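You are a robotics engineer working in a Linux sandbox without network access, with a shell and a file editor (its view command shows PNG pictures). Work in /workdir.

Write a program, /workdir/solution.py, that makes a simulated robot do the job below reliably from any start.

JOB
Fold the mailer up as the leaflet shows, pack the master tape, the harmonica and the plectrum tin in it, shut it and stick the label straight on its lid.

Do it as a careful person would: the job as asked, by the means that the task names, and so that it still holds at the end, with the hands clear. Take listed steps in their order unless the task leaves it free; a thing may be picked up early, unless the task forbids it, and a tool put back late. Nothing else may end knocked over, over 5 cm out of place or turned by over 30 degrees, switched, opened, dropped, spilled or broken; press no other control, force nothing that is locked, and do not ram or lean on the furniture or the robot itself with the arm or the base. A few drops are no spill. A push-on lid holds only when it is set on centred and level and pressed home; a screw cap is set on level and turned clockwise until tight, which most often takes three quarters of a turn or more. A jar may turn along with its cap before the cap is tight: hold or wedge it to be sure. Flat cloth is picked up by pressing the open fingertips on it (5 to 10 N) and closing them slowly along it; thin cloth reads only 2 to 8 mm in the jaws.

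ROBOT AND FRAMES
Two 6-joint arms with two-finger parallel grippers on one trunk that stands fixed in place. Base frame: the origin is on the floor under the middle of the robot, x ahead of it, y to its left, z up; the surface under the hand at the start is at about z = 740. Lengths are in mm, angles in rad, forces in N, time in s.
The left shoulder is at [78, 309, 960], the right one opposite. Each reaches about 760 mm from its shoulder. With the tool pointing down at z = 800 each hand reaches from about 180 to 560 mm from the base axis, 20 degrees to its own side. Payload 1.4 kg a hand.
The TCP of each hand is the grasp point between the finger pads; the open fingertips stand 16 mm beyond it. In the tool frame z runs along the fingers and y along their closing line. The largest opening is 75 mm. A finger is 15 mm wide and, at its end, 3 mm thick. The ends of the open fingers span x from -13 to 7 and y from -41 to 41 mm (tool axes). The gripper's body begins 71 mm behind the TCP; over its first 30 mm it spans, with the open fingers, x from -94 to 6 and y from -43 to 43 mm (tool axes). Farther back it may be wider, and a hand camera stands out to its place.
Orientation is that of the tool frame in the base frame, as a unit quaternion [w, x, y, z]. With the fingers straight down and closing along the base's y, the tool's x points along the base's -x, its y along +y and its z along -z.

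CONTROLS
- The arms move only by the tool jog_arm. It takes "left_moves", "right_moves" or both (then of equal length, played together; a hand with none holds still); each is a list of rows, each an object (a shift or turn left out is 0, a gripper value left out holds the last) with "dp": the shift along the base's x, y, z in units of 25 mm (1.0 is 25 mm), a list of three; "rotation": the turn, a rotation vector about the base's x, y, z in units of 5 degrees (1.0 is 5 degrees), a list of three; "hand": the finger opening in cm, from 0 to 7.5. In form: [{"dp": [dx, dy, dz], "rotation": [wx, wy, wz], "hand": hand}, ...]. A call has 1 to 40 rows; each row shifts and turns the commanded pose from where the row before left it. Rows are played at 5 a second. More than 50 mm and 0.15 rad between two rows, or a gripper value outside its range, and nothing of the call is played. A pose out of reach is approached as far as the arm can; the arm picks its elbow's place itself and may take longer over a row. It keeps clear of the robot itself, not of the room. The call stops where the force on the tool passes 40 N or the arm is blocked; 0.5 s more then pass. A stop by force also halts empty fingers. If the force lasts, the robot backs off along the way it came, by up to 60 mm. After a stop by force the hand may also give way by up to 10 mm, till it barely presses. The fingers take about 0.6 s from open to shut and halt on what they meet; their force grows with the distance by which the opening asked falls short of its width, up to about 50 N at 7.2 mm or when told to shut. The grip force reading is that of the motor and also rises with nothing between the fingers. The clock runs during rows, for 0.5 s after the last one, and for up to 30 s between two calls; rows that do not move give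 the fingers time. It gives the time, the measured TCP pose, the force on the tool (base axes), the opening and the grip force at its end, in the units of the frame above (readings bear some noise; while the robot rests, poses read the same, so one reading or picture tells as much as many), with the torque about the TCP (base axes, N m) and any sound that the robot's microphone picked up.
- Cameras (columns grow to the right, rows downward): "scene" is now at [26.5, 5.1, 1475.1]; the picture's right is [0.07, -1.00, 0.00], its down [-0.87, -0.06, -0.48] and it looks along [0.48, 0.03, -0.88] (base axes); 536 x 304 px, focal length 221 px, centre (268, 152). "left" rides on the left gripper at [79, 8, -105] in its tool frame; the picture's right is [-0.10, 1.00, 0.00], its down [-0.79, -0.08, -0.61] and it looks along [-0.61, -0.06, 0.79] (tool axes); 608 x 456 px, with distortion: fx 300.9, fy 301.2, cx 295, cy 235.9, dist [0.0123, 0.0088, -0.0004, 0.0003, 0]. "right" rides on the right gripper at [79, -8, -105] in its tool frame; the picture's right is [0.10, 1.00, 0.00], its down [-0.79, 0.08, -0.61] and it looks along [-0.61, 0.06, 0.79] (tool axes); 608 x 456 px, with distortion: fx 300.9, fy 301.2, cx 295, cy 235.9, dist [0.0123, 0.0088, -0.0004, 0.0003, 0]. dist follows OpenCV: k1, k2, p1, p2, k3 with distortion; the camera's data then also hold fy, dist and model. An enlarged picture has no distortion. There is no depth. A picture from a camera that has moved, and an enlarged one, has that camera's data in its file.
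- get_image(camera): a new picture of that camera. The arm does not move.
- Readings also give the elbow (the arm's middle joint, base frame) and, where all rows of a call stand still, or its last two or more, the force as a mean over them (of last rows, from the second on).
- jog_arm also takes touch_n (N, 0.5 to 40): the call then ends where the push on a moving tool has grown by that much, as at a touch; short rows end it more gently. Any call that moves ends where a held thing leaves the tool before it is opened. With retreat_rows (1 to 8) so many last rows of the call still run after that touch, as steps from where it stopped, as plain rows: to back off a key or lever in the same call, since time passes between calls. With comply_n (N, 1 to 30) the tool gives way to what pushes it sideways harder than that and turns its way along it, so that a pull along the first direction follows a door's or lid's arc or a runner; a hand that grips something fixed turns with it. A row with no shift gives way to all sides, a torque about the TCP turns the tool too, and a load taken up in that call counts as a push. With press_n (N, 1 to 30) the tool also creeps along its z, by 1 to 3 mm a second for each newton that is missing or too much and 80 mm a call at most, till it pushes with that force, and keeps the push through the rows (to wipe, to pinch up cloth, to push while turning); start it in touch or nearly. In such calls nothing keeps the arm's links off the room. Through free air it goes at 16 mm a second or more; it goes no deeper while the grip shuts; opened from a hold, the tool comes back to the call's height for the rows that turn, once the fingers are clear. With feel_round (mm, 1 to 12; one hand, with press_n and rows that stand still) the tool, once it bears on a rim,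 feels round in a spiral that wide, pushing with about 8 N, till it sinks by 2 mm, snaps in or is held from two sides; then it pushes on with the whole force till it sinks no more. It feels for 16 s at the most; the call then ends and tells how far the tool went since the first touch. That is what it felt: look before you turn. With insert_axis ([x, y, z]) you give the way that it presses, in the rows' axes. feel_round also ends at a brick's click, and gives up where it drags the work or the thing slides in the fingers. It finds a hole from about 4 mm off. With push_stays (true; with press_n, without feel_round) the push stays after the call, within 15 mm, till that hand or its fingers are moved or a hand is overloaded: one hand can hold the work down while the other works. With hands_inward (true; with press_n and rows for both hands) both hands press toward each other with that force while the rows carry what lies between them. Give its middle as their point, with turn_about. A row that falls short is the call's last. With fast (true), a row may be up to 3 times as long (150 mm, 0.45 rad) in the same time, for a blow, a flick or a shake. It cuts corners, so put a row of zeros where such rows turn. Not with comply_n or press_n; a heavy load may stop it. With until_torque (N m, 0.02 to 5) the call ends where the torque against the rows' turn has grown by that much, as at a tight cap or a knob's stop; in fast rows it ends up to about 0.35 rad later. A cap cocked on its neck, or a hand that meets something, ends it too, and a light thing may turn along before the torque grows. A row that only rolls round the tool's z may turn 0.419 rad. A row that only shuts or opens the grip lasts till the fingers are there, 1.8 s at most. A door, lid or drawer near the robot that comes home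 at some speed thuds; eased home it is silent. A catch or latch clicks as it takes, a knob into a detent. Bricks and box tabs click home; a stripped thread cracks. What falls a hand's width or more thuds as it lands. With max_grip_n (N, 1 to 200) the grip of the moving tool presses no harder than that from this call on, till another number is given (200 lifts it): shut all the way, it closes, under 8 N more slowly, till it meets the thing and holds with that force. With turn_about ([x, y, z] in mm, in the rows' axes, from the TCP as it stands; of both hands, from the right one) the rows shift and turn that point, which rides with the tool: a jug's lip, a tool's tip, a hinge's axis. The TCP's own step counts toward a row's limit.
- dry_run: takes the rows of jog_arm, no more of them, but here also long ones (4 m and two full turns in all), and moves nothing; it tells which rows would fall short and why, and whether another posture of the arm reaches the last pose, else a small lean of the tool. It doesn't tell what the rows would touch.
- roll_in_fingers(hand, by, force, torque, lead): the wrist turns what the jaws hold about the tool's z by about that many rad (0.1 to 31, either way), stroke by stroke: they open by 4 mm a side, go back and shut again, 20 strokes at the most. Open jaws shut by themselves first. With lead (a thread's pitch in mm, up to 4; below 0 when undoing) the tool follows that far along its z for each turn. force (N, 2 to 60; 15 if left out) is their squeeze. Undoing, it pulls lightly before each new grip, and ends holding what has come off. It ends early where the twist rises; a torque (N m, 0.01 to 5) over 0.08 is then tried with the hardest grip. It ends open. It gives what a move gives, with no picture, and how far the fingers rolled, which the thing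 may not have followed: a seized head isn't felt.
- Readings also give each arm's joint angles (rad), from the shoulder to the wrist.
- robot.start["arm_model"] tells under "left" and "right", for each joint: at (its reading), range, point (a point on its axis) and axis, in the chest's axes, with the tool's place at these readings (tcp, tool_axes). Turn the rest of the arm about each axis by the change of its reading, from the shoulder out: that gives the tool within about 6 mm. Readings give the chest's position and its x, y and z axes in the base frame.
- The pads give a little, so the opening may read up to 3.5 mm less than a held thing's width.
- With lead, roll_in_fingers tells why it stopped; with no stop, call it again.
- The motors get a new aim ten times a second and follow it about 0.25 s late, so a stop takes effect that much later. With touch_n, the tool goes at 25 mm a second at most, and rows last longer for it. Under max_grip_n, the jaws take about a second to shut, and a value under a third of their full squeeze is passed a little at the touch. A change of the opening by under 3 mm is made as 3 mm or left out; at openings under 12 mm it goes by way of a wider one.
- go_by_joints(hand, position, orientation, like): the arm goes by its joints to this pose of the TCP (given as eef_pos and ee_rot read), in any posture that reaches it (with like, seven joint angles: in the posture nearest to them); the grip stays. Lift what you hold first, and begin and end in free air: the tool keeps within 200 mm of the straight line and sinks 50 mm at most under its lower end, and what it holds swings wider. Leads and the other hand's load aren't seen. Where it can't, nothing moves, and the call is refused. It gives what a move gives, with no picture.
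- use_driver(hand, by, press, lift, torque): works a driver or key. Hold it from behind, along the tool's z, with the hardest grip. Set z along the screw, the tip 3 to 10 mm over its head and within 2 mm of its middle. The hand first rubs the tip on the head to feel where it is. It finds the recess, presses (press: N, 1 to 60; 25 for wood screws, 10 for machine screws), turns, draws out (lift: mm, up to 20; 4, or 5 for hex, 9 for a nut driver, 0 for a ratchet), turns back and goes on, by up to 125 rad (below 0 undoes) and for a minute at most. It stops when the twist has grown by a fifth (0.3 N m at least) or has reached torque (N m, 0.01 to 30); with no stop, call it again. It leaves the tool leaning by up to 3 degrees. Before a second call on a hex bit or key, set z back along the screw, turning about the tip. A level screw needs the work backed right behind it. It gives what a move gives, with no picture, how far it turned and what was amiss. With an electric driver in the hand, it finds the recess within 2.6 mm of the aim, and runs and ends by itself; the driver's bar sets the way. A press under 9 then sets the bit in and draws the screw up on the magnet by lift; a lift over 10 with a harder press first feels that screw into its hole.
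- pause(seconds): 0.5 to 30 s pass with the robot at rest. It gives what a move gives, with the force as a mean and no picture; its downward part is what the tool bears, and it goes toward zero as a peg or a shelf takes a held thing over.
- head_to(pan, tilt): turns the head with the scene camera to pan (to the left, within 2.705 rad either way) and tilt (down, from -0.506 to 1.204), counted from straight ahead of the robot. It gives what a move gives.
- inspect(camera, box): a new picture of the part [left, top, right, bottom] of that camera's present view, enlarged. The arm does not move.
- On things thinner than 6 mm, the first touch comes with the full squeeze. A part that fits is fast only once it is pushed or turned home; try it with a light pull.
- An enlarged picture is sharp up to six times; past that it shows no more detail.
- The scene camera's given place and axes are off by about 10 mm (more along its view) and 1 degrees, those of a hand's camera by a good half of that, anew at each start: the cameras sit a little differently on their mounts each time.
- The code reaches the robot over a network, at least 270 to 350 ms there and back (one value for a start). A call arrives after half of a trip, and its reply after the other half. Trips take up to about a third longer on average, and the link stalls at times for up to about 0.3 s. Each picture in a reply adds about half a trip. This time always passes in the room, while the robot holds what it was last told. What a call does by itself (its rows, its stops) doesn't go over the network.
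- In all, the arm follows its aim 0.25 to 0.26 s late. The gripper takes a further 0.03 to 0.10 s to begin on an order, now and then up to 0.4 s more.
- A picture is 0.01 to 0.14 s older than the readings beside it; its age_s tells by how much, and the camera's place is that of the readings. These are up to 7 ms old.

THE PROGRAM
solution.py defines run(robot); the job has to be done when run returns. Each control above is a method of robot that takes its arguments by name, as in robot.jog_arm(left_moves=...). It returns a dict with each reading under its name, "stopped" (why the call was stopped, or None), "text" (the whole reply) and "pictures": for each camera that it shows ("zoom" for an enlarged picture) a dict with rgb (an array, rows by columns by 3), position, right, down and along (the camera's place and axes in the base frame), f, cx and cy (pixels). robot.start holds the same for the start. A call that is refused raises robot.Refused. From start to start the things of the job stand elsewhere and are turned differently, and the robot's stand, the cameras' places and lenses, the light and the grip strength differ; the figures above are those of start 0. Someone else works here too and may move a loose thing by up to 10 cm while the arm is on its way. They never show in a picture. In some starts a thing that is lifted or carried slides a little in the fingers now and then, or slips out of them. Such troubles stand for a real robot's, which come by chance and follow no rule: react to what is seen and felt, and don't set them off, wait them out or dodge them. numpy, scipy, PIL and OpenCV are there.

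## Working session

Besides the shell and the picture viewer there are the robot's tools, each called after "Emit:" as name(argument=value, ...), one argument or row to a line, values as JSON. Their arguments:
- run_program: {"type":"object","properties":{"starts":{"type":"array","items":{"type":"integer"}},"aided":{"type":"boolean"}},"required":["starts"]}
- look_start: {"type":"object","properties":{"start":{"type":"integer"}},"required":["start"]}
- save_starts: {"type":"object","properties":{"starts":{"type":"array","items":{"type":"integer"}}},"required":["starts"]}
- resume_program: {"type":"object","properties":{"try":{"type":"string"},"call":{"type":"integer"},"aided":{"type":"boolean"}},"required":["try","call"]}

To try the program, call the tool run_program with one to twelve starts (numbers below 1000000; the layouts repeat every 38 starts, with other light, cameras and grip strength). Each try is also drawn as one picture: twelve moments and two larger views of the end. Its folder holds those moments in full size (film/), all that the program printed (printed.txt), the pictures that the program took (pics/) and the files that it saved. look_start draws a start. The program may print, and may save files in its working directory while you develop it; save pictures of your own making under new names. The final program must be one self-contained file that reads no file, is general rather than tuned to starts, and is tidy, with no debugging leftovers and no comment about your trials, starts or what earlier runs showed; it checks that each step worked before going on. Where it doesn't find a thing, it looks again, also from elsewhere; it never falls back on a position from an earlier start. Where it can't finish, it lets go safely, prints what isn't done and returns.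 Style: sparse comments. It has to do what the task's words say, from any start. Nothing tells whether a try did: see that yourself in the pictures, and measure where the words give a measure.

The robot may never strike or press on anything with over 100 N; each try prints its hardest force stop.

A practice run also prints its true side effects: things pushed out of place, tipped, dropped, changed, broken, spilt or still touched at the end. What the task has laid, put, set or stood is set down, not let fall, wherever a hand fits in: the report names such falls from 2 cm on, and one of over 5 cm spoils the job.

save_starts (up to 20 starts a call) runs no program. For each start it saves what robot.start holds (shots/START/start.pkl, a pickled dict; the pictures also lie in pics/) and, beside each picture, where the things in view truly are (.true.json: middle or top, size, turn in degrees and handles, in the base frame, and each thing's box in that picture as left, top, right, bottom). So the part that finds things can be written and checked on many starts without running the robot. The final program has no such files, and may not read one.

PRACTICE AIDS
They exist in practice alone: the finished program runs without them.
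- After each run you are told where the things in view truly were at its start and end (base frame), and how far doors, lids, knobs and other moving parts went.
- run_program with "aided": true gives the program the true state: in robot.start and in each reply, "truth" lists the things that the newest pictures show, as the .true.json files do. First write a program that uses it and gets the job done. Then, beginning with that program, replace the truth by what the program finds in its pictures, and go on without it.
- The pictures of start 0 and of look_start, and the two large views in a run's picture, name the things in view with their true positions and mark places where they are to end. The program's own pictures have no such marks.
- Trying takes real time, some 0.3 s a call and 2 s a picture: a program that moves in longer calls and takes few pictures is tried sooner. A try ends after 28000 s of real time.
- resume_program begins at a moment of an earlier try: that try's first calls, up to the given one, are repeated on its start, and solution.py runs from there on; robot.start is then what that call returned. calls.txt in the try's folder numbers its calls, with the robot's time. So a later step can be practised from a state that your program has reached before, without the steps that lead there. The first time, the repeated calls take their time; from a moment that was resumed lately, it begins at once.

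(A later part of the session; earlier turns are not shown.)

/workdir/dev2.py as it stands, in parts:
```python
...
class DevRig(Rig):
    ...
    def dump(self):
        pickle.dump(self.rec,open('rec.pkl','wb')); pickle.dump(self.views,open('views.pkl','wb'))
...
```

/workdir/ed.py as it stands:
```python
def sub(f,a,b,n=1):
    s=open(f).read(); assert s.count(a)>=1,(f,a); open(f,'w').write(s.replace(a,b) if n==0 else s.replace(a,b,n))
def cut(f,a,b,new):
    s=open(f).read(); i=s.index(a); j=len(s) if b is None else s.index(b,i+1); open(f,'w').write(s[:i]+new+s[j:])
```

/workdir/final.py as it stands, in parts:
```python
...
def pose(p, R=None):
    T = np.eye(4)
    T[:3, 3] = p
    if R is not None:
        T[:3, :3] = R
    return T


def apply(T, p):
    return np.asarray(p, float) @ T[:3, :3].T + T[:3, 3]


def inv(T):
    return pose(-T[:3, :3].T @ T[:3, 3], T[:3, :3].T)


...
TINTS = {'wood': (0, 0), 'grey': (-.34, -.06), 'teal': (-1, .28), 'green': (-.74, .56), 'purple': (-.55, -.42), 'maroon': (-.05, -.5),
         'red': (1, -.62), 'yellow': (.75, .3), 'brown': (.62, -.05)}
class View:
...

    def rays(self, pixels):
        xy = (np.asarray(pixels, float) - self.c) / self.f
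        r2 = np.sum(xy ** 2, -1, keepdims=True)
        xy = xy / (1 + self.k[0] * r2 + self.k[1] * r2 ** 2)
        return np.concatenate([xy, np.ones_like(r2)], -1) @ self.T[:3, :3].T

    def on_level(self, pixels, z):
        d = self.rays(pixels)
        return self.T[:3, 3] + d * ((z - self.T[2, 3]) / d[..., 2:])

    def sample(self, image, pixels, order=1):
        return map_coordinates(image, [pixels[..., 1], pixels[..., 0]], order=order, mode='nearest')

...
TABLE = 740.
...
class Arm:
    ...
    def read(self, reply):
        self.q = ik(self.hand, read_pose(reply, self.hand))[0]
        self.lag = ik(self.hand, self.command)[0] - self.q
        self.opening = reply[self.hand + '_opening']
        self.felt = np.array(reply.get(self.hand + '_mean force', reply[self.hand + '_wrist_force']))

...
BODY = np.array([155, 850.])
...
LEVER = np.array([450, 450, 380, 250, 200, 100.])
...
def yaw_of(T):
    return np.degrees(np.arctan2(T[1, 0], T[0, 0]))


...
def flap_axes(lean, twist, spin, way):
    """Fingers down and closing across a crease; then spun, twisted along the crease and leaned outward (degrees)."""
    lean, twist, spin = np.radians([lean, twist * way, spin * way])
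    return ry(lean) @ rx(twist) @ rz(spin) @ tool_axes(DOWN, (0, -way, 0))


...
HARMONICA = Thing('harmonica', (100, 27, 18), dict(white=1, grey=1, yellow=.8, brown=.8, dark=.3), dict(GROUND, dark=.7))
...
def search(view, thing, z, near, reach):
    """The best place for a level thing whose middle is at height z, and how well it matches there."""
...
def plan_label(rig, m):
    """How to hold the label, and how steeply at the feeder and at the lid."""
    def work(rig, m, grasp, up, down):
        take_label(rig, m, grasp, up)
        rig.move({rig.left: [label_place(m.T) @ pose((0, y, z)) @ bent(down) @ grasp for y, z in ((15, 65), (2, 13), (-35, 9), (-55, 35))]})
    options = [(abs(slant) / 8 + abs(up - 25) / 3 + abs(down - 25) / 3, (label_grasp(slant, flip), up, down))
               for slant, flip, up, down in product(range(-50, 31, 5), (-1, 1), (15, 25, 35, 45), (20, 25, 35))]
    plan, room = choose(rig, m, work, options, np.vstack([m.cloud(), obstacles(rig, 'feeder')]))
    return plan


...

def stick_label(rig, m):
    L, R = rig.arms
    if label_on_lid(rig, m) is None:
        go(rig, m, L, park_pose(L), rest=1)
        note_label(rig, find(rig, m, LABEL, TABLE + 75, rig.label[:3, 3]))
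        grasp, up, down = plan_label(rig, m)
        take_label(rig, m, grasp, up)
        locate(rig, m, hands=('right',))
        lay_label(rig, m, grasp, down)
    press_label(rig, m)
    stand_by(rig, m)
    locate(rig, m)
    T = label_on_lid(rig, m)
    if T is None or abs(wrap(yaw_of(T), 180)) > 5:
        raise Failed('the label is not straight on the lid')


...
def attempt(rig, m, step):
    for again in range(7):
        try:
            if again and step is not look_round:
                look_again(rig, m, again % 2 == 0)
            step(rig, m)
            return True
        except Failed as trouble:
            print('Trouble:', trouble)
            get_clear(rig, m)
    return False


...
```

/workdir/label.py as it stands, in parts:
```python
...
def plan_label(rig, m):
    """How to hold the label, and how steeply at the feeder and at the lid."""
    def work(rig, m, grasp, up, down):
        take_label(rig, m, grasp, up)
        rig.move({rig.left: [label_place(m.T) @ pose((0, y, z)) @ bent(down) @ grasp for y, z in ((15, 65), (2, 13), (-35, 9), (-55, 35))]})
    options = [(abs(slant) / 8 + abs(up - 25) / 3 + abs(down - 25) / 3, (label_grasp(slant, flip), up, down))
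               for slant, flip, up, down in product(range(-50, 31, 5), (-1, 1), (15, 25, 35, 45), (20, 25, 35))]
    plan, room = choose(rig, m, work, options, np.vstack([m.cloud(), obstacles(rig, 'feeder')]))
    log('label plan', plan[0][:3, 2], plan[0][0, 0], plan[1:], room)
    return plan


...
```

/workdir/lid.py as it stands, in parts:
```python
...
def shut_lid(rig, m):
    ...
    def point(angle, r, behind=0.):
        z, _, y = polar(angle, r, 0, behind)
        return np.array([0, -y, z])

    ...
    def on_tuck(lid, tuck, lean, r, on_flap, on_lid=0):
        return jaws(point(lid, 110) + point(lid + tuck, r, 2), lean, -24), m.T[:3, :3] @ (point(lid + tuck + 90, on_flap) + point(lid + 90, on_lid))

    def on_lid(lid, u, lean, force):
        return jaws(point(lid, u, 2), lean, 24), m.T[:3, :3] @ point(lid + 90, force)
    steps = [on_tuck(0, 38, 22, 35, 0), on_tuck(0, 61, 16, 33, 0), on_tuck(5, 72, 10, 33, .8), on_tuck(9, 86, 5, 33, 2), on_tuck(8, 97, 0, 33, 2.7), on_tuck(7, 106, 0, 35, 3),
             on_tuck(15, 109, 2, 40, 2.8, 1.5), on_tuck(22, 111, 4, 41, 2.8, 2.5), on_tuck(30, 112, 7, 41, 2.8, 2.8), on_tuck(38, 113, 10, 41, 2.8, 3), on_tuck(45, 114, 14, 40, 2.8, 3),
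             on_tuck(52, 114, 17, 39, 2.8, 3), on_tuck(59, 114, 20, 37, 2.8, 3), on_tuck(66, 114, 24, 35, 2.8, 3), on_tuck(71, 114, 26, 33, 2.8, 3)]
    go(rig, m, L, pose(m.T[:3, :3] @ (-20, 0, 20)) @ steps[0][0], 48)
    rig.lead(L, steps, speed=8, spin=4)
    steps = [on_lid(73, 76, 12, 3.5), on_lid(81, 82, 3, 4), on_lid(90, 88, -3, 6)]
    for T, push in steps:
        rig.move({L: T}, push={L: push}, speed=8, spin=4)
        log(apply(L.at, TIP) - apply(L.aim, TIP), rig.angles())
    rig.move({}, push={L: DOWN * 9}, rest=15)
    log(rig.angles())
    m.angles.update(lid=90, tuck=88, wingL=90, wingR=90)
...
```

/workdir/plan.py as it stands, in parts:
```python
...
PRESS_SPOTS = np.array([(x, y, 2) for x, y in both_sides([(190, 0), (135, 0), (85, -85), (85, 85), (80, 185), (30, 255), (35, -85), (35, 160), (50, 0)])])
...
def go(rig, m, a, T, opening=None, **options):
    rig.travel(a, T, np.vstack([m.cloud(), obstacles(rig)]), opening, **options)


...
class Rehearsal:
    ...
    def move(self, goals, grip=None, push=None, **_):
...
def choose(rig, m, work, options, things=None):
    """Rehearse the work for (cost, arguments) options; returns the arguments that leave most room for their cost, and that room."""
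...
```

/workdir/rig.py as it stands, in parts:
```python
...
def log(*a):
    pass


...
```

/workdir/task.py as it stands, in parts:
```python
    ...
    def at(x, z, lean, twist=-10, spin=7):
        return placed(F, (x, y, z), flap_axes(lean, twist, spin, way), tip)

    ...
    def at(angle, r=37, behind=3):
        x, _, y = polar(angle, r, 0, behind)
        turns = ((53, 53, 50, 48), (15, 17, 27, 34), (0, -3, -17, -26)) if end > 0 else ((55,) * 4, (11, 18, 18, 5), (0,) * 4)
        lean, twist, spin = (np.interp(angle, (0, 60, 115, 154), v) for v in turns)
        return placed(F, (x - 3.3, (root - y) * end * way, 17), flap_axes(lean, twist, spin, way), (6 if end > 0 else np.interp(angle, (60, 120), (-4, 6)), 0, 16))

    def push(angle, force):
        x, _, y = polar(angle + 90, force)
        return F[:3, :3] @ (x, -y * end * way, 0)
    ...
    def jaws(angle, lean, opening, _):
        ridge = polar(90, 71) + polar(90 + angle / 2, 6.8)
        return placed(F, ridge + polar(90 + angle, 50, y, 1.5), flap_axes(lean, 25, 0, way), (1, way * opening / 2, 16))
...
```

```bash
cd /workdir && grep -n on_level *.py | cut -c1-80; awk 'length>140 && !/^ *log\(/ {print FILENAME": "FNR": "length": "$0}' kin.py model.py arm.py rig.py geo.py see.py room.py plan.py cal.py task.py lid.py pack.py label.py job.py
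```

```text
final.py:249:    def on_level(self, pixels, z):
model.py:136:    def on_level(self, pixels, z):
model.py: 116: 145:         return np.select([(tint[..., 2] < -1.05) & (nearest < 2), (tint[..., 2] > -.42) & (nearest == 1)], [len(TINTS), len(TINTS) + 1], nearest)
arm.py: 54: 145:     return (p[4] + 42 * ahead, p[4] + 62 * ahead, 37), (apply(T, (-44, 0, -140)), p[4], 33), (p[4], p[3], 38), (p[3], p[2], 42), (p[2], p[1], 45)
rig.py: 144: 146:             return min(tree.query(p, distance_upper_bound=40)[0].min(), p[:, 2].min() - TABLE, (p[:, ::2] - BODY).max(1).min(), body_room(T) + 12)
rig.py: 165: 156:                 q = stops[0] + (stops[1] - stops[0]) * np.clip(dice.uniform(-.3, 1.3), 0, 1) + dice.normal(size=6) * dice.uniform(20, 130) / LEVER.clip(250)
rig.py: 170: 146:         way = [q for i, j in zip(route, route[1:]) if i != j for q in np.linspace(stops[i], stops[j], int(span(stops[i], stops[j]) / 80) + 2)[1:]]
rig.py: 172: 152:         return self.move({a: [chain(a.hand, q)[2] for q in way]}, grip=None if opening is None else {a: opening}, **{'speed': 42, 'spin': 8, **options})
see.py: 24: 141:     inside, ring = ((view.sample(view.weighed(**w), uv) * view.inside(uv)).astype('f4') for w in (dict(thing.inside, other=-.5), thing.ring))
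plan.py: 6: 154: PRESS_SPOTS = np.array([(x, y, 2) for x, y in both_sides([(190, 0), (135, 0), (85, -85), (85, 85), (80, 185), (30, 255), (35, -85), (35, 160), (50, 0)])])
plan.py: 165: 143:     worth = np.minimum(np.minimum(fits[0][:, :, None], fits[1][:, None]), 15) * 20 + np.linalg.norm(PRESS_SPOTS[:, None] - PRESS_SPOTS, axis=2)
task.py: 3: 147: ROLL = [(22, 52, 40, 1), (45, 48, 74, 1), (70, 37, 74, 1.5), (90, 28, 68, 2), (112, 17, 58, 2), (135, 10, 46, 2), (158, 4, 29, 1), (178, 0, 11, 0)]
task.py: 69: 160:     sweep(rig, R, F, 1, [(14, 234, 5, 58, 22, 0), (24, 228, 5, 68, 20, 0), (36, 220, 5, 70, 15, 1), (50, 212, 5, 72, 15, 1), (63, 200, 5, 72, 15, 1)], speed=16)
task.py: 70: 168:     sweep(rig, R, F, 1, [(63, 130, 5, 72, 15, 1), (66, 62, 5, 68, 15, 3), (90, 60, 5, 56, 15, 5), (115, 60, 5, 48, 15, 7), (141, 60, 5, 42, 15, 10)], speed=12, rest=85)
task.py: 99: 203:     sweep(rig, L, F, -1, [(22, 57, -28, 46, 20, 2), (45, 57, -25, 52, 20, 3), (65, 56, -22, 52, 10, 3.5), (90, 56, -22, 53, 0, 4), (115, 56, -22, 54, 0, 6), (141, 56, -22, 55, 0, 10)], speed=10, rest=85)
task.py: 143: 163:         return placed(F, (x - 3.3, (root - y) * end * way, 17), flap_axes(lean, twist, spin, way), (6 if end > 0 else np.interp(angle, (60, 120), (-4, 6)), 0, 16))
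task.py: 206: 143:         sweep(rig, a, F, way, [(28, 134, 0, 58, 24, .5), (48, 128, y, 62, 22, .8), (70, 124, y, 60, 22, 1), (90, 121, y, 54, 25, 1)], speed=14)
lid.py: 30: 163:         return tip_pose(apply(F, (x, y, z)), hand_axes(R, np.interp(angle, (0, 90), (45, 30)), np.interp(angle, (0, 45, 90, 130), (4, 4, 20, 45)), 20), (6, 0, 16))
lid.py: 51: 148:         lean, twist, spin = (np.interp(angle, (0, 30, 60, 115, 154), v) for v in ((64, 64, 62, 62, 66), (14, 36, 34, 30, 34), (0, 0, -3, -17, -26)))
lid.py: 63: 154:     rig.move({a: [at(angle) for angle, _ in steps]}, push={a: [push(*s) for s in steps], other: [brace - .7 * push(*s) for s in steps]}, speed=8, rest=20)
lid.py: 93: 148:         return jaws(point(lid, 110) + point(lid + tuck, r, 2), lean, -24), m.T[:3, :3] @ (point(lid + tuck + 90, on_flap) + point(lid + 90, on_lid))
lid.py: 97: 175:     steps = [on_tuck(0, 38, 22, 35, 0), on_tuck(0, 61, 16, 33, 0), on_tuck(5, 72, 10, 33, .8), on_tuck(9, 86, 5, 33, 2), on_tuck(8, 97, 0, 33, 2.7), on_tuck(7, 106, 0, 35, 3),
lid.py: 98: 185:              on_tuck(15, 109, 2, 40, 2.8, 1.5), on_tuck(22, 111, 4, 41, 2.8, 2.5), on_tuck(30, 112, 7, 41, 2.8, 2.8), on_tuck(38, 113, 10, 41, 2.8, 3), on_tuck(45, 114, 14, 40, 2.8, 3),
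lid.py: 99: 148:              on_tuck(52, 114, 17, 39, 2.8, 3), on_tuck(59, 114, 20, 37, 2.8, 3), on_tuck(66, 114, 24, 35, 2.8, 3), on_tuck(71, 114, 26, 33, 2.8, 3)]
pack.py: 131: 161:     T, match = search(view, thing._replace(inside=dict(thing.inside, teal=-.5), ring=thing.inside if thing is HARMONICA else {}), TABLE + height, m.T[:3, 3], 45)
job.py: 9: 142:     """Look for a thing outside the mailer: near a place, over the whole table with the head turned this way and that, then from the hands."""
```

```bash
cd /workdir && python3 - <<'E'
from ed import *
import ast
mods='kin model arm rig geo see room plan cal task lid pack label job'.split()
cut('model.py',"    def on_level(","    def sample(","")
sub('pack.py',"    T, match = search(view, thing._replace(inside=dict(thing.inside, teal=-.5), ring=thing.inside if thing is HARMONICA else {}), TABLE + height, m.T[:3, 3], 45)\n    log('inside', thing.name, (inv(m.T) @ T)[:3, 3], yaw_of(inv(m.T) @ T), match)\n",
"    packed = thing._replace(inside=dict(thing.inside, teal=-.5), ring=thing.inside if thing is HARMONICA else {})\n    _, match = search(view, packed, TABLE + height, m.T[:3, 3], 45)\n    log('inside', thing.name, (inv(m.T) @ _)[:3, 3], yaw_of(inv(m.T) @ _), match)\n")
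sub('label.py',"plan, room = choose(","plan, _ = choose("); sub('label.py',"plan[1:], room)","plan[1:], _)")
sub('job.py',"def stick_label(rig, m):\n    L, R = rig.arms","def stick_label(rig, m):\n    L = rig.left")
sub('job.py','"""Look for a thing outside the mailer: near a place, over the whole table with the head turned this way and that, then from the hands."""','"""Look for a thing outside the mailer: near a place, over the whole table from the head, then from the hands."""')
sub('job.py',"        except Failed as trouble:","        except Exception as trouble:")
before={m:ast.dump(ast.parse(open(m+'.py').read())) for m in mods}
def br(f,a,b,ind):
    sub(f,a+' '+b,a+'\n'+' '*ind+b)
br('model.py',"(nearest == 1)],","[len(TINTS), len",25)
sub('arm.py',"    return (p[4] + 42 * ahead, p[4] + 62 * ahead, 37), (apply(T, (-44, 0, -140)), p[4], 33), (p[4], p[3], 38), (p[3], p[2], 42), (p[2], p[1], 45)","    return ((p[4] + 42 * ahead, p[4] + 62 * ahead, 37), (apply(T, (-44, 0, -140)), p[4], 33),\n            (p[4], p[3], 38), (p[3], p[2], 42), (p[2], p[1], 45))")
br('rig.py',"p[:, 2].min() - TABLE,","(p[:, ::2] - BODY)",23)
sub('rig.py',"q = stops[0] + (stops[1] - stops[0]) * np.clip(dice.uniform(-.3, 1.3), 0, 1) + dice.normal(size=6) * dice.uniform(20, 130) / LEVER.clip(250)","q = (stops[0] + (stops[1] - stops[0]) * np.clip(dice.uniform(-.3, 1.3), 0, 1)\n                     + dice.normal(size=6) * dice.uniform(20, 130) / LEVER.clip(250))")
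br('rig.py',"if i != j","for q in np.linspace",15)
br('rig.py',"else {a: opening},","**{'speed': 42",25)
br('see.py',".astype('f4')","for w in (dict(thing.inside",20)
br('plan.py',"(85, 85), (80, 185),","(30, 255)",60)
sub('plan.py',"    worth = np.minimum(np.minimum(fits[0][:, :, None], fits[1][:, None]), 15) * 20 + np.linalg.norm(PRESS_SPOTS[:, None] - PRESS_SPOTS, axis=2)","    worth = (np.minimum(np.minimum(fits[0][:, :, None], fits[1][:, None]), 15) * 20\n             + np.linalg.norm(PRESS_SPOTS[:, None] - PRESS_SPOTS, axis=2))")
br('task.py',"(90, 28, 68, 2),","(112, 17",8)
br('task.py',"(36, 220, 5, 70, 15, 1),","(50, 212",25)
br('task.py',"(90, 60, 5, 56, 15, 5),","(115, 60",25)
br('task.py',"(65, 56, -22, 52, 10, 3.5),","(90, 56",26)
br('task.py',"flap_axes(lean, twist, spin, way),","(6 if end",22)
br('task.py',"(48, 128, y, 62, 22, .8),","(70, 124",31)
br('lid.py',"np.interp(angle, (0, 90), (45, 30)),","np.interp(angle, (0, 45",55)
br('lid.py',"(0, 30, 60, 115, 154), v)","for v in",29)
br('lid.py',"rig.move({a: [at(angle) for angle, _ in steps]},","push={a: [push(*s) for s in steps], other",13)
sub('lid.py',"        return jaws(point(lid, 110) + point(lid + tuck, r, 2), lean, -24), m.T[:3, :3] @ (point(lid + tuck + 90, on_flap) + point(lid + 90, on_lid))","        return (jaws(point(lid, 110) + point(lid + tuck, r, 2), lean, -24),\n                m.T[:3, :3] @ (point(lid + tuck + 90, on_flap) + point(lid + 90, on_lid)))")
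import re
s=open('lid.py').read(); i=s.index("    steps = [on_tuck(0, 38"); j=s.index("    go(rig, m, L, pose(m.T[:3, :3] @ (-20")
items=re.findall(r'on_tuck\([^)]*\)',s[i:j]); assert len(items)==15
open('lid.py','w').write(s[:i]+"    steps = ["+(",\n"+" "*13).join(', '.join(items[k:k+3]) for k in range(0,15,3))+"]\n"+s[j:])
print([m for m in mods if before[m]!=ast.dump(ast.parse(open(m+'.py').read()))])
E
python3 build.py && sed -n 1,40p final.py && tail -50 final.py
```

```text
[]
twice: set()
unused: ['rays']
unread attributes: {'__class__'}
lines 2206 long 0 max 140 []
"""Fold the mailer, pack the master tape, the harmonica and the plectrum tin, shut it and label it.

Lengths are in mm and forces in N; poses are 4 x 4 matrices. The flat blank serves as the target on which
the cameras and the arms are calibrated. Each step is rehearsed to find a place with room for it, done,
and checked before the next one begins.
"""
import re
from collections import namedtuple
from contextlib import suppress
from copy import copy
from functools import cached_property, lru_cache, partial
from itertools import product

import cv2
import numpy as np
from scipy.ndimage import map_coordinates
from scipy.optimize import least_squares
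from scipy.spatial import cKDTree
from scipy.spatial.transform import Rotation as Rot


# Geometry and kinematics

SIDE = {'left': 1, 'right': -1}
Q_LOW = np.array([-2.583, -1.536, 0.035, -1.536, 0.035, -2.059])
Q_HIGH = np.array([3.019, 2.059, 3.054, 1.536, 3.107, 2.059])


def unit(v):
    v = np.asarray(v, float)
    return v / np.linalg.norm(v)


def rot(axis, deg):
    return Rot.from_rotvec(unit(axis) * np.radians(deg)).as_matrix()


def rx(a):
    c, s = np.cos(a), np.sin(a)
    return np.array([[1, 0, 0], [0, c, -s], [0, s, c]])
         'stick the label on': stick_label}


def get_clear(rig, m):
    """Put back what a hand carries and draw the hands away, the one that holds the mailer last."""
    for a in (rig.working, rig.arms[rig.working is rig.left]):
        with suppress(Failed):
            if len(a.load) and (a is rig.left or a.opening > 10):
                go(rig, m, a, raised(a.source, 45))
                rig.move({a: a.source}, speed=8, rest=1)
        on_wall = a.contact is RAIL or m.doubts and a is rig.working
        opening = min(a.opening + (60 if on_wall else 25), 75) if len(a.load) or a.opening > .8 else 0
        a.load, a.contact = a.load[:0], TIP
        with suppress(Failed):
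            rig.move({a: a.at}, push={a: 0 * UP}, grip={a: opening}, rest=3, max_grip_n=200)
        with suppress(Failed):
            if cKDTree(np.vstack([m.cloud(), obstacles(rig)])).query(apply(a.at, hand_points(round(a.opening))))[0].min() < 30:
                rig.move({a: raised(backed(a.aim, 55), 25)}, speed=12)
    for a in rig.arms:
        with suppress(Failed):
            stand_by(rig, m, a)


def look_again(rig, m, from_afar):
    for a in rig.arms * from_afar:
        go(rig, m, a, park_pose(a), rest=1)
    locate(rig, m, {name: 10 for doubt in m.doubts for name in doubt}, (15, 15, 6), rivals=m.doubts)
    m.doubts = []


def attempt(rig, m, step):
    for again in range(7):
        try:
            if again and step is not look_round:
                look_again(rig, m, again % 2 == 0)
            step(rig, m)
            return True
        except Exception as trouble:
            print('Trouble:', trouble)
            get_clear(rig, m)
    return False


def run(robot):
    rig, m, left = Rig(robot), Mailer(level(*MIDDLE, 0)), list(STEPS)
    while left and attempt(rig, m, STEPS[left[0]]):
        left.pop(0)
    if 'put the tray back' in left[1:] and attempt(rig, m, return_tray):
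        left.remove('put the tray back')
    print('Not done: ' + ', '.join(left) if left else 'The mailer is folded, packed, shut and labelled.')
```

```bash
cd /workdir && python3 - <<'E'
from ed import *
cut('model.py',"    def rays(","    def sample(","")
E
python3 build.py && cat solution.py && ls runs | grep ^080 | tr '\n' ' '
```

```text
twice: set()
unused: []
unread attributes: {'__class__'}
lines 2200 long 0 max 140 []
import sys; sys.path.insert(0,'/workdir')
from devrun import *
def run(robot):
    main(robot)
080_start14 080_start22 080_start36 080_start38 080_start4 080_start49 080_start50 080_start59 080_start63 080_start66 080_start68 080_start9 
```

Emit:
run_program(
  starts=[100,102,103,105,107,108,110,111,113,63,95,99],
  aided=true,
)

```text
start 100: the program ran to its end; ended at 1080 s after 469 calls; force stops 0; side effects: none; picture: runs/083_start100/film.png
truly, at the start (base frame, mm): mailer middle [470.0, -16.0, 741.0], turned 125.0 degrees; master tape middle [350.0, -380.0, 752.0], turned -75.0 degrees; mailer inside top [466.0, -18.0, 743.0], turned 125.0 degrees; harmonica middle [444.0, -359.0, 753.0], turned -82.0 degrees; plectrum tin middle [529.0, -341.0, 752.0], turned -72.0 degrees; label middle [469.0, 353.0, 815.0], turned -83.0 degrees; label feeder middle [506.0, 357.0, 777.0], turned -83.0 degrees; mailer right inner wall middle [357.0, 145.0, 741.0], turned to 0.0 degrees (shut 90.0, open 0.0); mailer right wall top middle [379.0, 114.0, 741.0], turned to 0.0 degrees (shut 90.0, open 0.0); purple post tray middle [436.0, -361.0, 746.0], turned -78.0 degrees; mailer right front ear middle [483.0, 123.0, 741.0], turned to -0.0 degrees (shut 90.0, open 0.0); mailer right outer wall middle [401.0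, 82.0, 741.0], turned to -0.0 degrees (shut 90.0, open 0.0); mailer tuck flap middle [249.0, -170.0, 741.0], turned to -0.0 degrees (shut 90.0, open 0.0); mailer left lid wing middle [377.0, -201.0, 741.0], turned to 0.0 degrees (shut 90.0, open 0.0); mailer right back ear middle [335.0, 19.0, 741.0], turned to 0.0 degrees (shut 90.0, open 0.0)
truly, at the end (base frame, mm): mailer middle [395.0, -70.0, 741.0], turned -92.0 degrees; label middle [398.0, -89.0, 812.0], turned -92.0 degrees; mailer right wall top middle [393.0, -150.0, 813.0], turned to 79.1 degrees (shut 90.0, open 0.0); mailer right front ear middle [361.0, -149.0, 776.0], turned to 89.8 degrees (shut 90.0, open 0.0); mailer right outer wall middle [393.0, -153.0, 777.0], turned to 89.7 degrees (shut 90.0, open 0.0); mailer right inner wall middle [393.0, -146.0, 779.0], turned to 100.2 degrees (shut 90.0, open 0.0); mailer right lid wing middle [395.0, -138.0, 784.0], turned to 98.0 degrees (shut 90.0, open 0.0); purple post tray middle [437.0, -365.0, 746.0], turned -78.0 degrees; mailer lid middle [396.0, -70.0, 810.0], turned to 91.4 degrees (shut 90.0, open 0.0); mailer front wall middle [339.0, -68.0, 777.0], turned to 89.4 degrees (shut 90.0, open 0.0); mailer tuck flap middle [342.0, -68.0, 776.0], turned to 88.2 degrees (shut 90.0, open 0.0); label feeder middle [506.0, 357.0, 777.0], turned -83.0 degrees; mailer left wall top middle [398.0, 10.0, 813.0], turned to 81.6 degrees (shut 90.0, open 0.0); mailer left front ear middle [366.0, 11.0, 776.0], turned to 89.5 degrees (shut 90.0, open 0.0); mailer back wall middle [451.0, -72.0, 777.0], turned to 91.0 degrees (shut 90.0, open 0.0); mailer left outer wall middle [398.0, 13.0, 777.0], turned to 89.7 degrees (shut 90.0, open 0.0)
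truly, parts that move: mailer right inner wall turns from 90 (shut) to 0 (open) degrees: 0 at the start, 0 to 116.9 on the way, 100.2 at the end; mailer right wall top turns from 90 (shut) to 0 (open) degrees: 0 at the start, -0.1 to 80.7 on the way, 79.1 at the end; mailer right front ear turns from 90 (shut) to 0 (open) degrees: -0 at the start, -5 to 164.5 on the way, 89.8 at the end; mailer right outer wall turns from 90 (shut) to 0 (open) degrees: -0 at the start, -0 to 90.3 on the way, 89.7 at the end; mailer tuck flap turns from 90 (shut) to 0 (open) degrees: -0 at the start, -1.2 to 114.5 on the way, 88.2 at the end; mailer left lid wing turns from 90 (shut) to 0 (open) degrees: 0 at the start, 0 to 165.4 on the way, 96.1 at the end; mailer right back ear turns from 90 (shut) to 0 (open) degrees: 0 at the start, -12.3 to 156.3 on the way, 89.5 at the end; mailer lid turns from 90 (shut) to 0 (open) degrees: -0 at the start, -9.6 to 91.4 on the way, 91.4 at the end

start 102: the program ran to its end; ended at 1204 s after 505 calls; force stops 0; side effects: none; picture: runs/083_start102/film.png
truly, at the start (base frame, mm): mailer middle [449.0, 102.0, 741.0], turned -87.0 degrees; master tape middle [437.0, -327.0, 752.0], turned -77.0 degrees; mailer inside top [453.0, 102.0, 743.0], turned -87.0 degrees; harmonica middle [531.0, -309.0, 753.0], turned -84.0 degrees; plectrum tin middle [617.0, -293.0, 752.0], turned -74.0 degrees; label middle [536.0, 427.0, 815.0], turned -93.0 degrees; mailer front wall middle [358.0, 97.0, 741.0], turned to 0.0 degrees (shut 90.0, open 0.0); mailer right front ear middle [364.0, -8.0, 741.0], turned to -0.0 degrees (shut 90.0, open 0.0); mailer left front ear middle [354.0, 202.0, 741.0], turned to -0.0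 degrees (shut 90.0, open 0.0); mailer right inner wall middle [460.0, -94.0, 741.0], turned to 0.0 degrees (shut 90.0, open 0.0); mailer right outer wall middle [456.0, -17.0, 741.0], turned to -0.0 degrees (shut 90.0, open 0.0); mailer right wall top middle [458.0, -55.0, 741.0], turned to 0.0 degrees (shut 90.0, open 0.0); mailer left outer wall middle [443.0, 221.0, 741.0], turned to -0.0 degrees (shut 90.0, open 0.0); mailer left wall top middle [441.0, 260.0, 741.0], turned to 0.0 degrees (shut 90.0, open 0.0); mailer back wall middle [542.0, 107.0, 741.0], turned to -0.0 degrees (shut 90.0, open 0.0); mailer right back ear middle [545.0, 2.0, 741.0], turned to 0.0 degrees (shut 90.0, open 0.0)
truly, at the end (base frame, mm): mailer middle [430.0, -60.0, 741.0], turned -92.0 degrees; label middle [431.0, -82.0, 812.0], turned -92.0 degrees; mailer right wall top middle [427.0, -140.0, 813.0], turned to 78.1 degrees (shut 90.0, open 0.0); mailer right front ear middle [395.0, -138.0, 776.0], turned to 89.7 degrees (shut 90.0, open 0.0); mailer right outer wall middle [427.0, -143.0, 777.0], turned to 89.7 degrees (shut 90.0, open 0.0); mailer right inner wall middle [427.0, -136.0, 779.0], turned to 101.2 degrees (shut 90.0, open 0.0); mailer right lid wing middle [429.0, -128.0, 784.0], turned to 97.6 degrees (shut 90.0, open 0.0); mailer front wall middle [373.0, -58.0, 777.0], turned to 89.4 degrees (shut 90.0, open 0.0); mailer tuck flap middle [376.0, -58.0, 776.0], turned to 88.1 degrees (shut 90.0, open 0.0); mailer lid middle [430.0, -60.0, 810.0], turned to 91.5 degrees (shut 90.0, open 0.0); purple post tray middle [516.0, -318.0, 746.0], turned -81.0 degrees; mailer left wall top middle [432.0, 20.0, 813.0], turned to 80.9 degrees (shut 90.0, open 0.0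); mailer left front ear middle [401.0, 22.0, 776.0], turned to 89.5 degrees (shut 90.0, open 0.0); mailer back wall middle [485.0, -62.0, 777.0], turned to 90.9 degrees (shut 90.0, open 0.0); mailer left outer wall middle [433.0, 24.0, 777.0], turned to 89.7 degrees (shut 90.0, open 0.0); mailer left inner wall middle [432.0, 17.0, 779.0], turned to 98.5 degrees (shut 90.0, open 0.0)
truly, parts that move: mailer front wall turns from 90 (shut) to 0 (open) degrees: 0 at the start, 0 to 138.6 on the way, 89.4 at the end; mailer right front ear turns from 90 (shut) to 0 (open) degrees: -0 at the start, -7.2 to 163.8 on the way, 89.7 at the end; mailer left front ear turns from 90 (shut) to 0 (open) degrees: -0 at the start, -7.2 to 167 on the way, 89.5 at the end; mailer right inner wall turns from 90 (shut) to 0 (open) degrees: 0 at the start, 0 to 116.5 on the way, 101.2 at the end; mailer right outer wall turns from 90 (shut) to 0 (open) degrees: -0 at the start, -0 to 90.4 on the way, 89.7 at the end; mailer right wall top turns from 90 (shut) to 0 (open) degrees: 0 at the start, -0.1 to 79.7 on the way, 78.1 at the end; mailer left outer wall turns from 90 (shut) to 0 (open) degrees: -0 at the start, -0 to 90 on the way, 89.7 at the end; mailer left wall top turns from 90 (shut) to 0 (open) degrees: 0 at the start, 0 to 81 on the way, 80.9 at the end

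start 103: the program ran to its end; ended at 1169 s after 480 calls; force stops 0; side effects: none; picture: runs/083_start103/film.png
truly, at the start (base frame, mm): mailer middle [345.0, -1.0, 741.0], turned -125.0 degrees; master tape middle [295.0, -419.0, 752.0], turned -65.0 degrees; mailer inside top [349.0, -3.0, 743.0], turned -125.0 degrees; harmonica middle [384.0, -383.0, 753.0], turned -72.0 degrees; plectrum tin middle [464.0, -350.0, 752.0], turned -62.0 degrees; label middle [374.0, 335.0, 815.0], turned -93.0 degrees; mailer right back ear middle [360.0, -139.0, 741.0], turned to 0.0 degrees (shut 90.0, open 0.0); mailer right lid wing middle [439.0, -186.0, 741.0], turned to 0.0 degrees (shut 90.0, open 0.0); purple post tray middle [376.0, -386.0, 746.0], turned -68.0 degrees; mailer right inner wall middle [234.0, -162.0, 741.0], turned to 0.0 degrees (shut 90.0, open 0.0); mailer right wall top middle [255.0, -131.0, 741.0], turned to 0.0 degrees (shut 90.0, open 0.0); mailer front wall middle [270.0, 51.0, 741.0], turned to 0.0 degrees (shut 90.0, open 0.0); mailer right outer wall middle [278.0, -99.0, 741.0], turned to -0.0 degrees (shut 90.0, open 0.0); mailer right front ear middle [211.0, -36.0, 741.0], turned to -0.0 degrees (shut 90.0, open 0.0); mailer left front ear middle [331.0, 137.0, 741.0], turned to -0.0 degrees (shut 90.0, open 0.0); mailer left outer wall middle [413.0, 97.0, 741.0], turned to -0.0 degrees (shut 90.0, open 0.0)
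truly, at the end (base frame, mm): mailer middle [395.0, -32.0, 741.0], turned -95.0 degrees; label middle [399.0, -51.0, 812.0], turned -95.0 degrees; label feeder middle [412.0, 333.0, 777.0], turned -93.0 degrees; mailer right wall top middle [388.0, -112.0, 813.0], turned to 77.9 degrees (shut 90.0, open 0.0); mailer right outer wall middle [388.0, -115.0, 777.0], turned to 89.7 degrees (shut 90.0, open 0.0); mailer right inner wall middle [388.0, -108.0, 779.0], turned to 101.4 degrees (shut 90.0, open 0.0); mailer right lid wing middle [391.0, -100.0, 784.0], turned to 98.0 degrees (shut 90.0, open 0.0); purple post tray middle [376.0, -386.0, 746.0], turned -68.0 degrees; mailer lid middle [396.0, -32.0, 810.0], turned to 91.4 degrees (shut 90.0, open 0.0); mailer left wall top middle [403.0, 48.0, 813.0], turned to 82.7 degrees (shut 90.0, open 0.0); mailer left front ear middle [371.0, 51.0, 776.0], turned to 89.5 degrees (shut 90.0, open 0.0); mailer front wall middle [339.0, -26.0, 777.0], turned to 89.4 degrees (shut 90.0, open 0.0); mailer tuck flap middle [342.0, -27.0, 776.0], turned to 88.2 degrees (shut 90.0, open 0.0); mailer left outer wall middle [403.0, 51.0, 777.0], turned to 89.7 degrees (shut 90.0, open 0.0); mailer left inner wall middle [402.0, 44.0, 778.0], turned to 96.7 degrees (shut 90.0, open 0.0); mailer left lid wing middle [403.0, 35.0, 784.0], turned to 101.4 degrees (shut 90.0, open 0.0)
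truly, parts that move: mailer right back ear turns from 90 (shut) to 0 (open) degrees: 0 at the start, -12.4 to 153.7 on the way, 89.5 at the end; mailer right lid wing turns from 90 (shut) to 0 (open) degrees: 0 at the start, 0 to 168.8 on the way, 98 at the end; mailer right inner wall turns from 90 (shut) to 0 (open) degrees: 0 at the start, 0 to 119.3 on the way, 101.4 at the end; mailer right wall top turns from 90 (shut) to 0 (open) degrees: 0 at the start, 0 to 79.5 on the way, 77.9 at the end; mailer front wall turns from 90 (shut) to 0 (open) degrees: 0 at the start, 0 to 134.5 on the way, 89.4 at the end; mailer right outer wall turns from 90 (shut) to 0 (open) degrees: -0 at the start, -0.1 to 90.4 on the way, 89.7 at the end; mailer right front ear turns from 90 (shut) to 0 (open) degrees: -0 at the start, -0.4 to 163.3 on the way, 89.7 at the end; mailer left front ear turns from 90 (shut) to 0 (open) degrees: -0 at the start, -0.5 to 171.4 on the way, 89.5 at the end
Trouble: a panel did not stay folded

start 105: the program ran to its end; ended at 1201 s after 496 calls; force stops 0; side effects: none; picture: runs/083_start105/film.png
truly, at the start (base frame, mm): mailer middle [426.0, -42.0, 741.0], turned -70.0 degrees; master tape middle [573.0, -466.0, 752.0], turned 69.0 degrees; mailer inside top [430.0, -40.0, 743.0], turned -70.0 degrees; harmonica middle [485.0, -427.0, 753.0], turned 62.0 degrees; plectrum tin middle [406.0, -391.0, 752.0], turned 72.0 degrees; label middle [482.0, 281.0, 815.0], turned -96.0 degrees; label feeder middle [520.0, 276.0, 777.0], turned -96.0 degrees; mailer left inner wall middle [359.0, 142.0, 741.0], turned to 0.0 degrees (shut 90.0, open 0.0); mailer left wall top middle [372.0, 107.0, 741.0],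 turned to 0.0 degrees (shut 90.0, open 0.0); mailer left outer wall middle [385.0, 70.0, 741.0], turned to -0.0 degrees (shut 90.0, open 0.0); purple post tray middle [493.0, -430.0, 746.0], turned 66.0 degrees; mailer left back ear middle [475.0, 88.0, 741.0], turned to 0.0 degrees (shut 90.0, open 0.0); mailer left front ear middle [305.0, 26.0, 741.0], turned to -0.0 degrees (shut 90.0, open 0.0); mailer left lid wing middle [563.0, 113.0, 741.0], turned to 0.0 degrees (shut 90.0, open 0.0)
truly, at the end (base frame, mm): mailer middle [406.0, -79.0, 741.0], turned -92.0 degrees; label middle [415.0, -79.0, 812.0], turned -90.0 degrees; mailer right wall top middle [403.0, -159.0, 813.0], turned to 76.8 degrees (shut 90.0, open 0.0); mailer right front ear middle [372.0, -157.0, 776.0], turned to 89.9 degrees (shut 90.0, open 0.0); mailer right outer wall middle [403.0, -162.0, 777.0], turned to 89.8 degrees (shut 90.0, open 0.0); mailer right inner wall middle [403.0, -155.0, 779.0], turned to 102.5 degrees (shut 90.0, open 0.0); mailer right lid wing middle [405.0, -146.0, 784.0], turned to 100.3 degrees (shut 90.0, open 0.0); mailer front wall middle [349.0, -77.0, 777.0], turned to 89.4 degrees (shut 90.0, open 0.0); mailer lid middle [406.0, -79.0, 810.0], turned to 91.4 degrees (shut 90.0, open 0.0); mailer tuck flap middle [352.0, -77.0, 776.0], turned to 88.2 degrees (shut 90.0, open 0.0); label feeder middle [520.0, 276.0, 777.0], turned -96.0 degrees; mailer back wall middle [462.0, -81.0, 777.0], turned to 91.0 degrees (shut 90.0, open 0.0); mailer left wall top middle [409.0, 1.0, 813.0], turned to 84.2 degrees (shut 90.0, open 0.0); purple post tray middle [483.0, -426.0, 746.0], turned 66.0 degrees; mailer left front ear middle [377.0, 2.0, 776.0],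 turned to 89.5 degrees (shut 90.0, open 0.0); mailer left lid wing middle [410.0, -10.0, 784.0], turned to 95.9 degrees (shut 90.0, open 0.0)
truly, parts that move: mailer left inner wall turns from 90 (shut) to 0 (open) degrees: 0 at the start, 0 to 108 on the way, 95.3 at the end; mailer left wall top turns from 90 (shut) to 0 (open) degrees: 0 at the start, 0 to 98.2 on the way, 84.2 at the end; mailer left outer wall turns from 90 (shut) to 0 (open) degrees: -0 at the start, -0 to 89.9 on the way, 89.6 at the end; mailer left back ear turns from 90 (shut) to 0 (open) degrees: 0 at the start, -11.8 to 159.2 on the way, 89.5 at the end; mailer left front ear turns from 90 (shut) to 0 (open) degrees: -0 at the start, -6.9 to 167.5 on the way, 89.5 at the end; mailer left lid wing turns from 90 (shut) to 0 (open) degrees: 0 at the start, 0 to 164.8 on the way, 95.9 at the end; mailer right front ear turns from 90 (shut) to 0 (open) degrees: -0 at the start, -6.9 to 165.6 on the way, 89.9 at the end; mailer right inner wall turns from 90 (shut) to 0 (open) degrees: 0 at the start, 0 to 111.7 on the way, 102.5 at the end

start 107: the program ran to its end; ended at 1166 s after 482 calls; force stops 0; side effects: none; picture: runs/083_start107/film.png
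truly, at the start (base frame, mm): mailer middle [414.0, 131.0, 741.0], turned -123.0 degrees; master tape middle [511.0, -360.0, 752.0], turned 45.0 degrees; mailer inside top [417.0, 129.0, 743.0], turned -123.0 degrees; harmonica middle [448.0, -288.0, 753.0], turned 38.0 degrees; plectrum tin middle [390.0, -223.0, 752.0], turned 48.0 degrees; label middle [470.0, 446.0, 815.0], turned -105.0 degrees; mailer front wall middle [337.0, 181.0, 741.0], turned to 0.0 degrees (shut 90.0, open 0.0); mailer right front ear middle [281.0, 93.0, 741.0], turned to -0.0 degrees (shut 90.0, open 0.0); purple post tray middle [453.0, -294.0, 746.0], turned 42.0 degrees; mailer right inner wall middle [307.0, -33.0, 741.0], turned to 0.0 degrees (shut 90.0, open 0.0); mailer right outer wall middle [349.0, 32.0, 741.0], turned to -0.0 degrees (shut 90.0, open 0.0); mailer left front ear middle [395.0, 269.0, 741.0], turned to -0.0 degrees (shut 90.0, open 0.0); mailer right wall top middle [328.0, -1.0, 741.0], turned to 0.0 degrees (shut 90.0, open 0.0); mailer right back ear middle [433.0, -6.0, 741.0], turned to 0.0 degrees (shut 90.0, open 0.0); mailer right lid wing middle [513.0, -50.0, 741.0], turned to 0.0 degrees (shut 90.0, open 0.0); mailer left outer wall middle [479.0, 231.0, 741.0], turned to -0.0 degrees (shut 90.0, open 0.0)
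truly, at the end (base frame, mm): mailer middle [407.0, -18.0, 741.0], turned -92.0 degrees; label middle [409.0, -41.0, 812.0], turned -92.0 degrees; mailer right wall top middle [405.0, -98.0, 813.0], turned to 75.8 degrees (shut 90.0, open 0.0); mailer right front ear middle [373.0, -97.0, 776.0], turned to 89.8 degrees (shut 90.0, open 0.0); purple post tray middle [451.0, -308.0, 746.0], turned 42.0 degrees; mailer right outer wall middle [405.0, -101.0, 777.0], turned to 89.8 degrees (shut 90.0, open 0.0); mailer right inner wall middle [405.0, -94.0, 779.0], turned to 103.4 degrees (shut 90.0, open 0.0); mailer right lid wing middle [407.0, -86.0, 784.0], turned to 99.7 degrees (shut 90.0, open 0.0); mailer left wall top middle [409.0, 62.0, 813.0], turned to 82.9 degrees (shut 90.0, open 0.0); mailer left front ear middle [377.0, 63.0, 776.0], turned to 89.5 degrees (shut 90.0, open 0.0); mailer left outer wall middle [409.0, 66.0, 777.0], turned to 89.7 degrees (shut 90.0, open 0.0); mailer left inner wall middle [409.0, 58.0, 778.0], turned to 96.5 degrees (shut 90.0, open 0.0); mailer left lid wing middle [411.0, 51.0, 784.0], turned to 96.2 degrees (shut 90.0, open 0.0); mailer front wall middle [350.0, -16.0, 777.0], turned to 89.4 degrees (shut 90.0, open 0.0); mailer lid middle [407.0, -18.0, 810.0], turned to 91.4 degrees (shut 90.0, open 0.0); mailer tuck flap middle [353.0, -16.0, 776.0], turned to 88.2 degrees (shut 90.0, open 0.0)
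truly, parts that move: mailer front wall turns from 90 (shut) to 0 (open) degrees: 0 at the start, 0 to 136.8 on the way, 89.4 at the end; mailer right front ear turns from 90 (shut) to 0 (open) degrees: -0 at the start, -4 to 165.4 on the way, 89.8 at the end; mailer right inner wall turns from 90 (shut) to 0 (open) degrees: 0 at the start, -0.1 to 117.8 on the way, 103.4 at the end; mailer right outer wall turns from 90 (shut) to 0 (open) degrees: -0 at the start, -0.1 to 90.3 on the way, 89.8 at the end; mailer left front ear turns from 90 (shut) to 0 (open) degrees: -0 at the start, -4 to 168.6 on the way, 89.5 at the end; mailer right wall top turns from 90 (shut) to 0 (open) degrees: 0 at the start, -0.1 to 79.8 on the way, 75.8 at the end; mailer right back ear turns from 90 (shut) to 0 (open) degrees: 0 at the start, -12.5 to 156.5 on the way, 89.5 at the end; mailer right lid wing turns from 90 (shut) to 0 (open) degrees: 0 at the start, 0 to 171.4 on the way, 99.7 at the end

start 108: the program ran to its end; ended at 1333 s after 576 calls; force stops 0; side effects: none; picture: runs/083_start108/film.png
truly, at the start (base frame, mm): mailer middle [413.0, -90.0, 741.0], turned -94.0 degrees; master tape middle [357.0, -427.0, 752.0], turned -108.0 degrees; mailer inside top [417.0, -90.0, 743.0], turned -94.0 degrees; harmonica middle [447.0, -461.0, 753.0], turned -115.0 degrees; plectrum tin middle [528.0, -492.0, 752.0], turned -105.0 degrees; label middle [486.0, 245.0, 815.0], turned -98.0 degrees; mailer right inner wall middle [401.0, -286.0, 741.0], turned to 0.0 degrees (shut 90.0, open 0.0); purple post tray middle [440.0, -458.0, 746.0], turned -111.0 degrees; mailer right wall top middle [403.0, -248.0, 741.0], turned to 0.0 degrees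 (shut 90.0, open 0.0); label feeder middle [524.0, 239.0, 777.0], turned -98.0 degrees; mailer right front ear middle [316.0, -189.0, 741.0], turned to -0.0 degrees (shut 90.0, open 0.0); mailer right outer wall middle [406.0, -209.0, 741.0], turned to -0.0 degrees (shut 90.0, open 0.0); mailer left inner wall middle [426.0, 106.0, 741.0], turned to 0.0 degrees (shut 90.0, open 0.0); mailer right back ear middle [497.0, -201.0, 741.0], turned to 0.0 degrees (shut 90.0, open 0.0); mailer front wall middle [322.0, -84.0, 741.0], turned to 0.0 degrees (shut 90.0, open 0.0); mailer left wall top middle [423.0, 68.0, 741.0], turned to 0.0 degrees (shut 90.0, open 0.0)
truly, at the end (base frame, mm): mailer middle [412.0, -55.0, 741.0], turned -103.0 degrees; master tape middle [412.0, -54.0, 751.0], turned -13.0 degrees; harmonica middle [414.0, -62.0, 768.0], turned -103.0 degrees; plectrum tin middle [411.0, -55.0, 785.0], turned -13.0 degrees; label middle [486.0, 245.0, 815.0], turned -98.0 degrees; mailer right lid wing middle [415.0, -125.0, 860.0], turned to 99.0 degrees (shut 90.0, open 0.0); mailer right wall top middle [394.0, -133.0, 813.0], turned to 82.7 degrees (shut 90.0, open 0.0); mailer right outer wall middle [394.0, -136.0, 777.0], turned to 89.7 degrees (shut 90.0, open 0.0); mailer right inner wall middle [395.0, -129.0, 778.0], turned to 96.7 degrees (shut 90.0, open 0.0); mailer tuck flap middle [413.0, -55.0, 927.0], turned to 64.1 degrees (shut 90.0, open 0.0); mailer lid middle [455.0, -65.0, 866.0], turned to 12.3 degrees (shut 90.0, open 0.0); label feeder middle [524.0, 239.0, 777.0], turned -98.0 degrees; mailer front wall middle [357.0, -42.0, 777.0], turned to 89.8 degrees (shut 90.0, open 0.0); mailer left wall top middle [430.0, 23.0, 813.0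], turned to 84.5 degrees (shut 90.0, open 0.0); mailer left lid wing middle [446.0, 10.0, 860.0], turned to 94.0 degrees (shut 90.0, open 0.0); purple post tray middle [439.0, -458.0, 746.0], turned -111.0 degrees
truly, parts that move: mailer right inner wall turns from 90 (shut) to 0 (open) degrees: 0 at the start, 0 to 110.2 on the way, 96.7 at the end; mailer right wall top turns from 90 (shut) to 0 (open) degrees: 0 at the start, 0 to 84.2 on the way, 82.7 at the end; mailer right front ear turns from 90 (shut) to 0 (open) degrees: -0 at the start, -0 to 161.7 on the way, 89.5 at the end; mailer right outer wall turns from 90 (shut) to 0 (open) degrees: -0 at the start, -0 to 90.4 on the way, 89.7 at the end; mailer left inner wall turns from 90 (shut) to 0 (open) degrees: 0 at the start, 0 to 107.6 on the way, 95.4 at the end; mailer right back ear turns from 90 (shut) to 0 (open) degrees: 0 at the start, -17.8 to 166.1 on the way, 89.5 at the end; mailer front wall turns from 90 (shut) to 0 (open) degrees: 0 at the start, 0 to 133.8 on the way, 89.8 at the end; mailer left wall top turns from 90 (shut) to 0 (open) degrees: 0 at the start, 0 to 97.6 on the way, 84.5 at the end
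Trouble: the harmonica is not in the hand
Trouble: the left hand was held off its way
Trouble: the left hand was held off its way
Trouble: the left hand was held off its way
Trouble: the left hand was held off its way
Trouble: the left hand was held off its way
Trouble: the left hand was held off its way
Trouble: stopped in row 2 (left hand): the arm was blocked; the commanded pose is now the measured one

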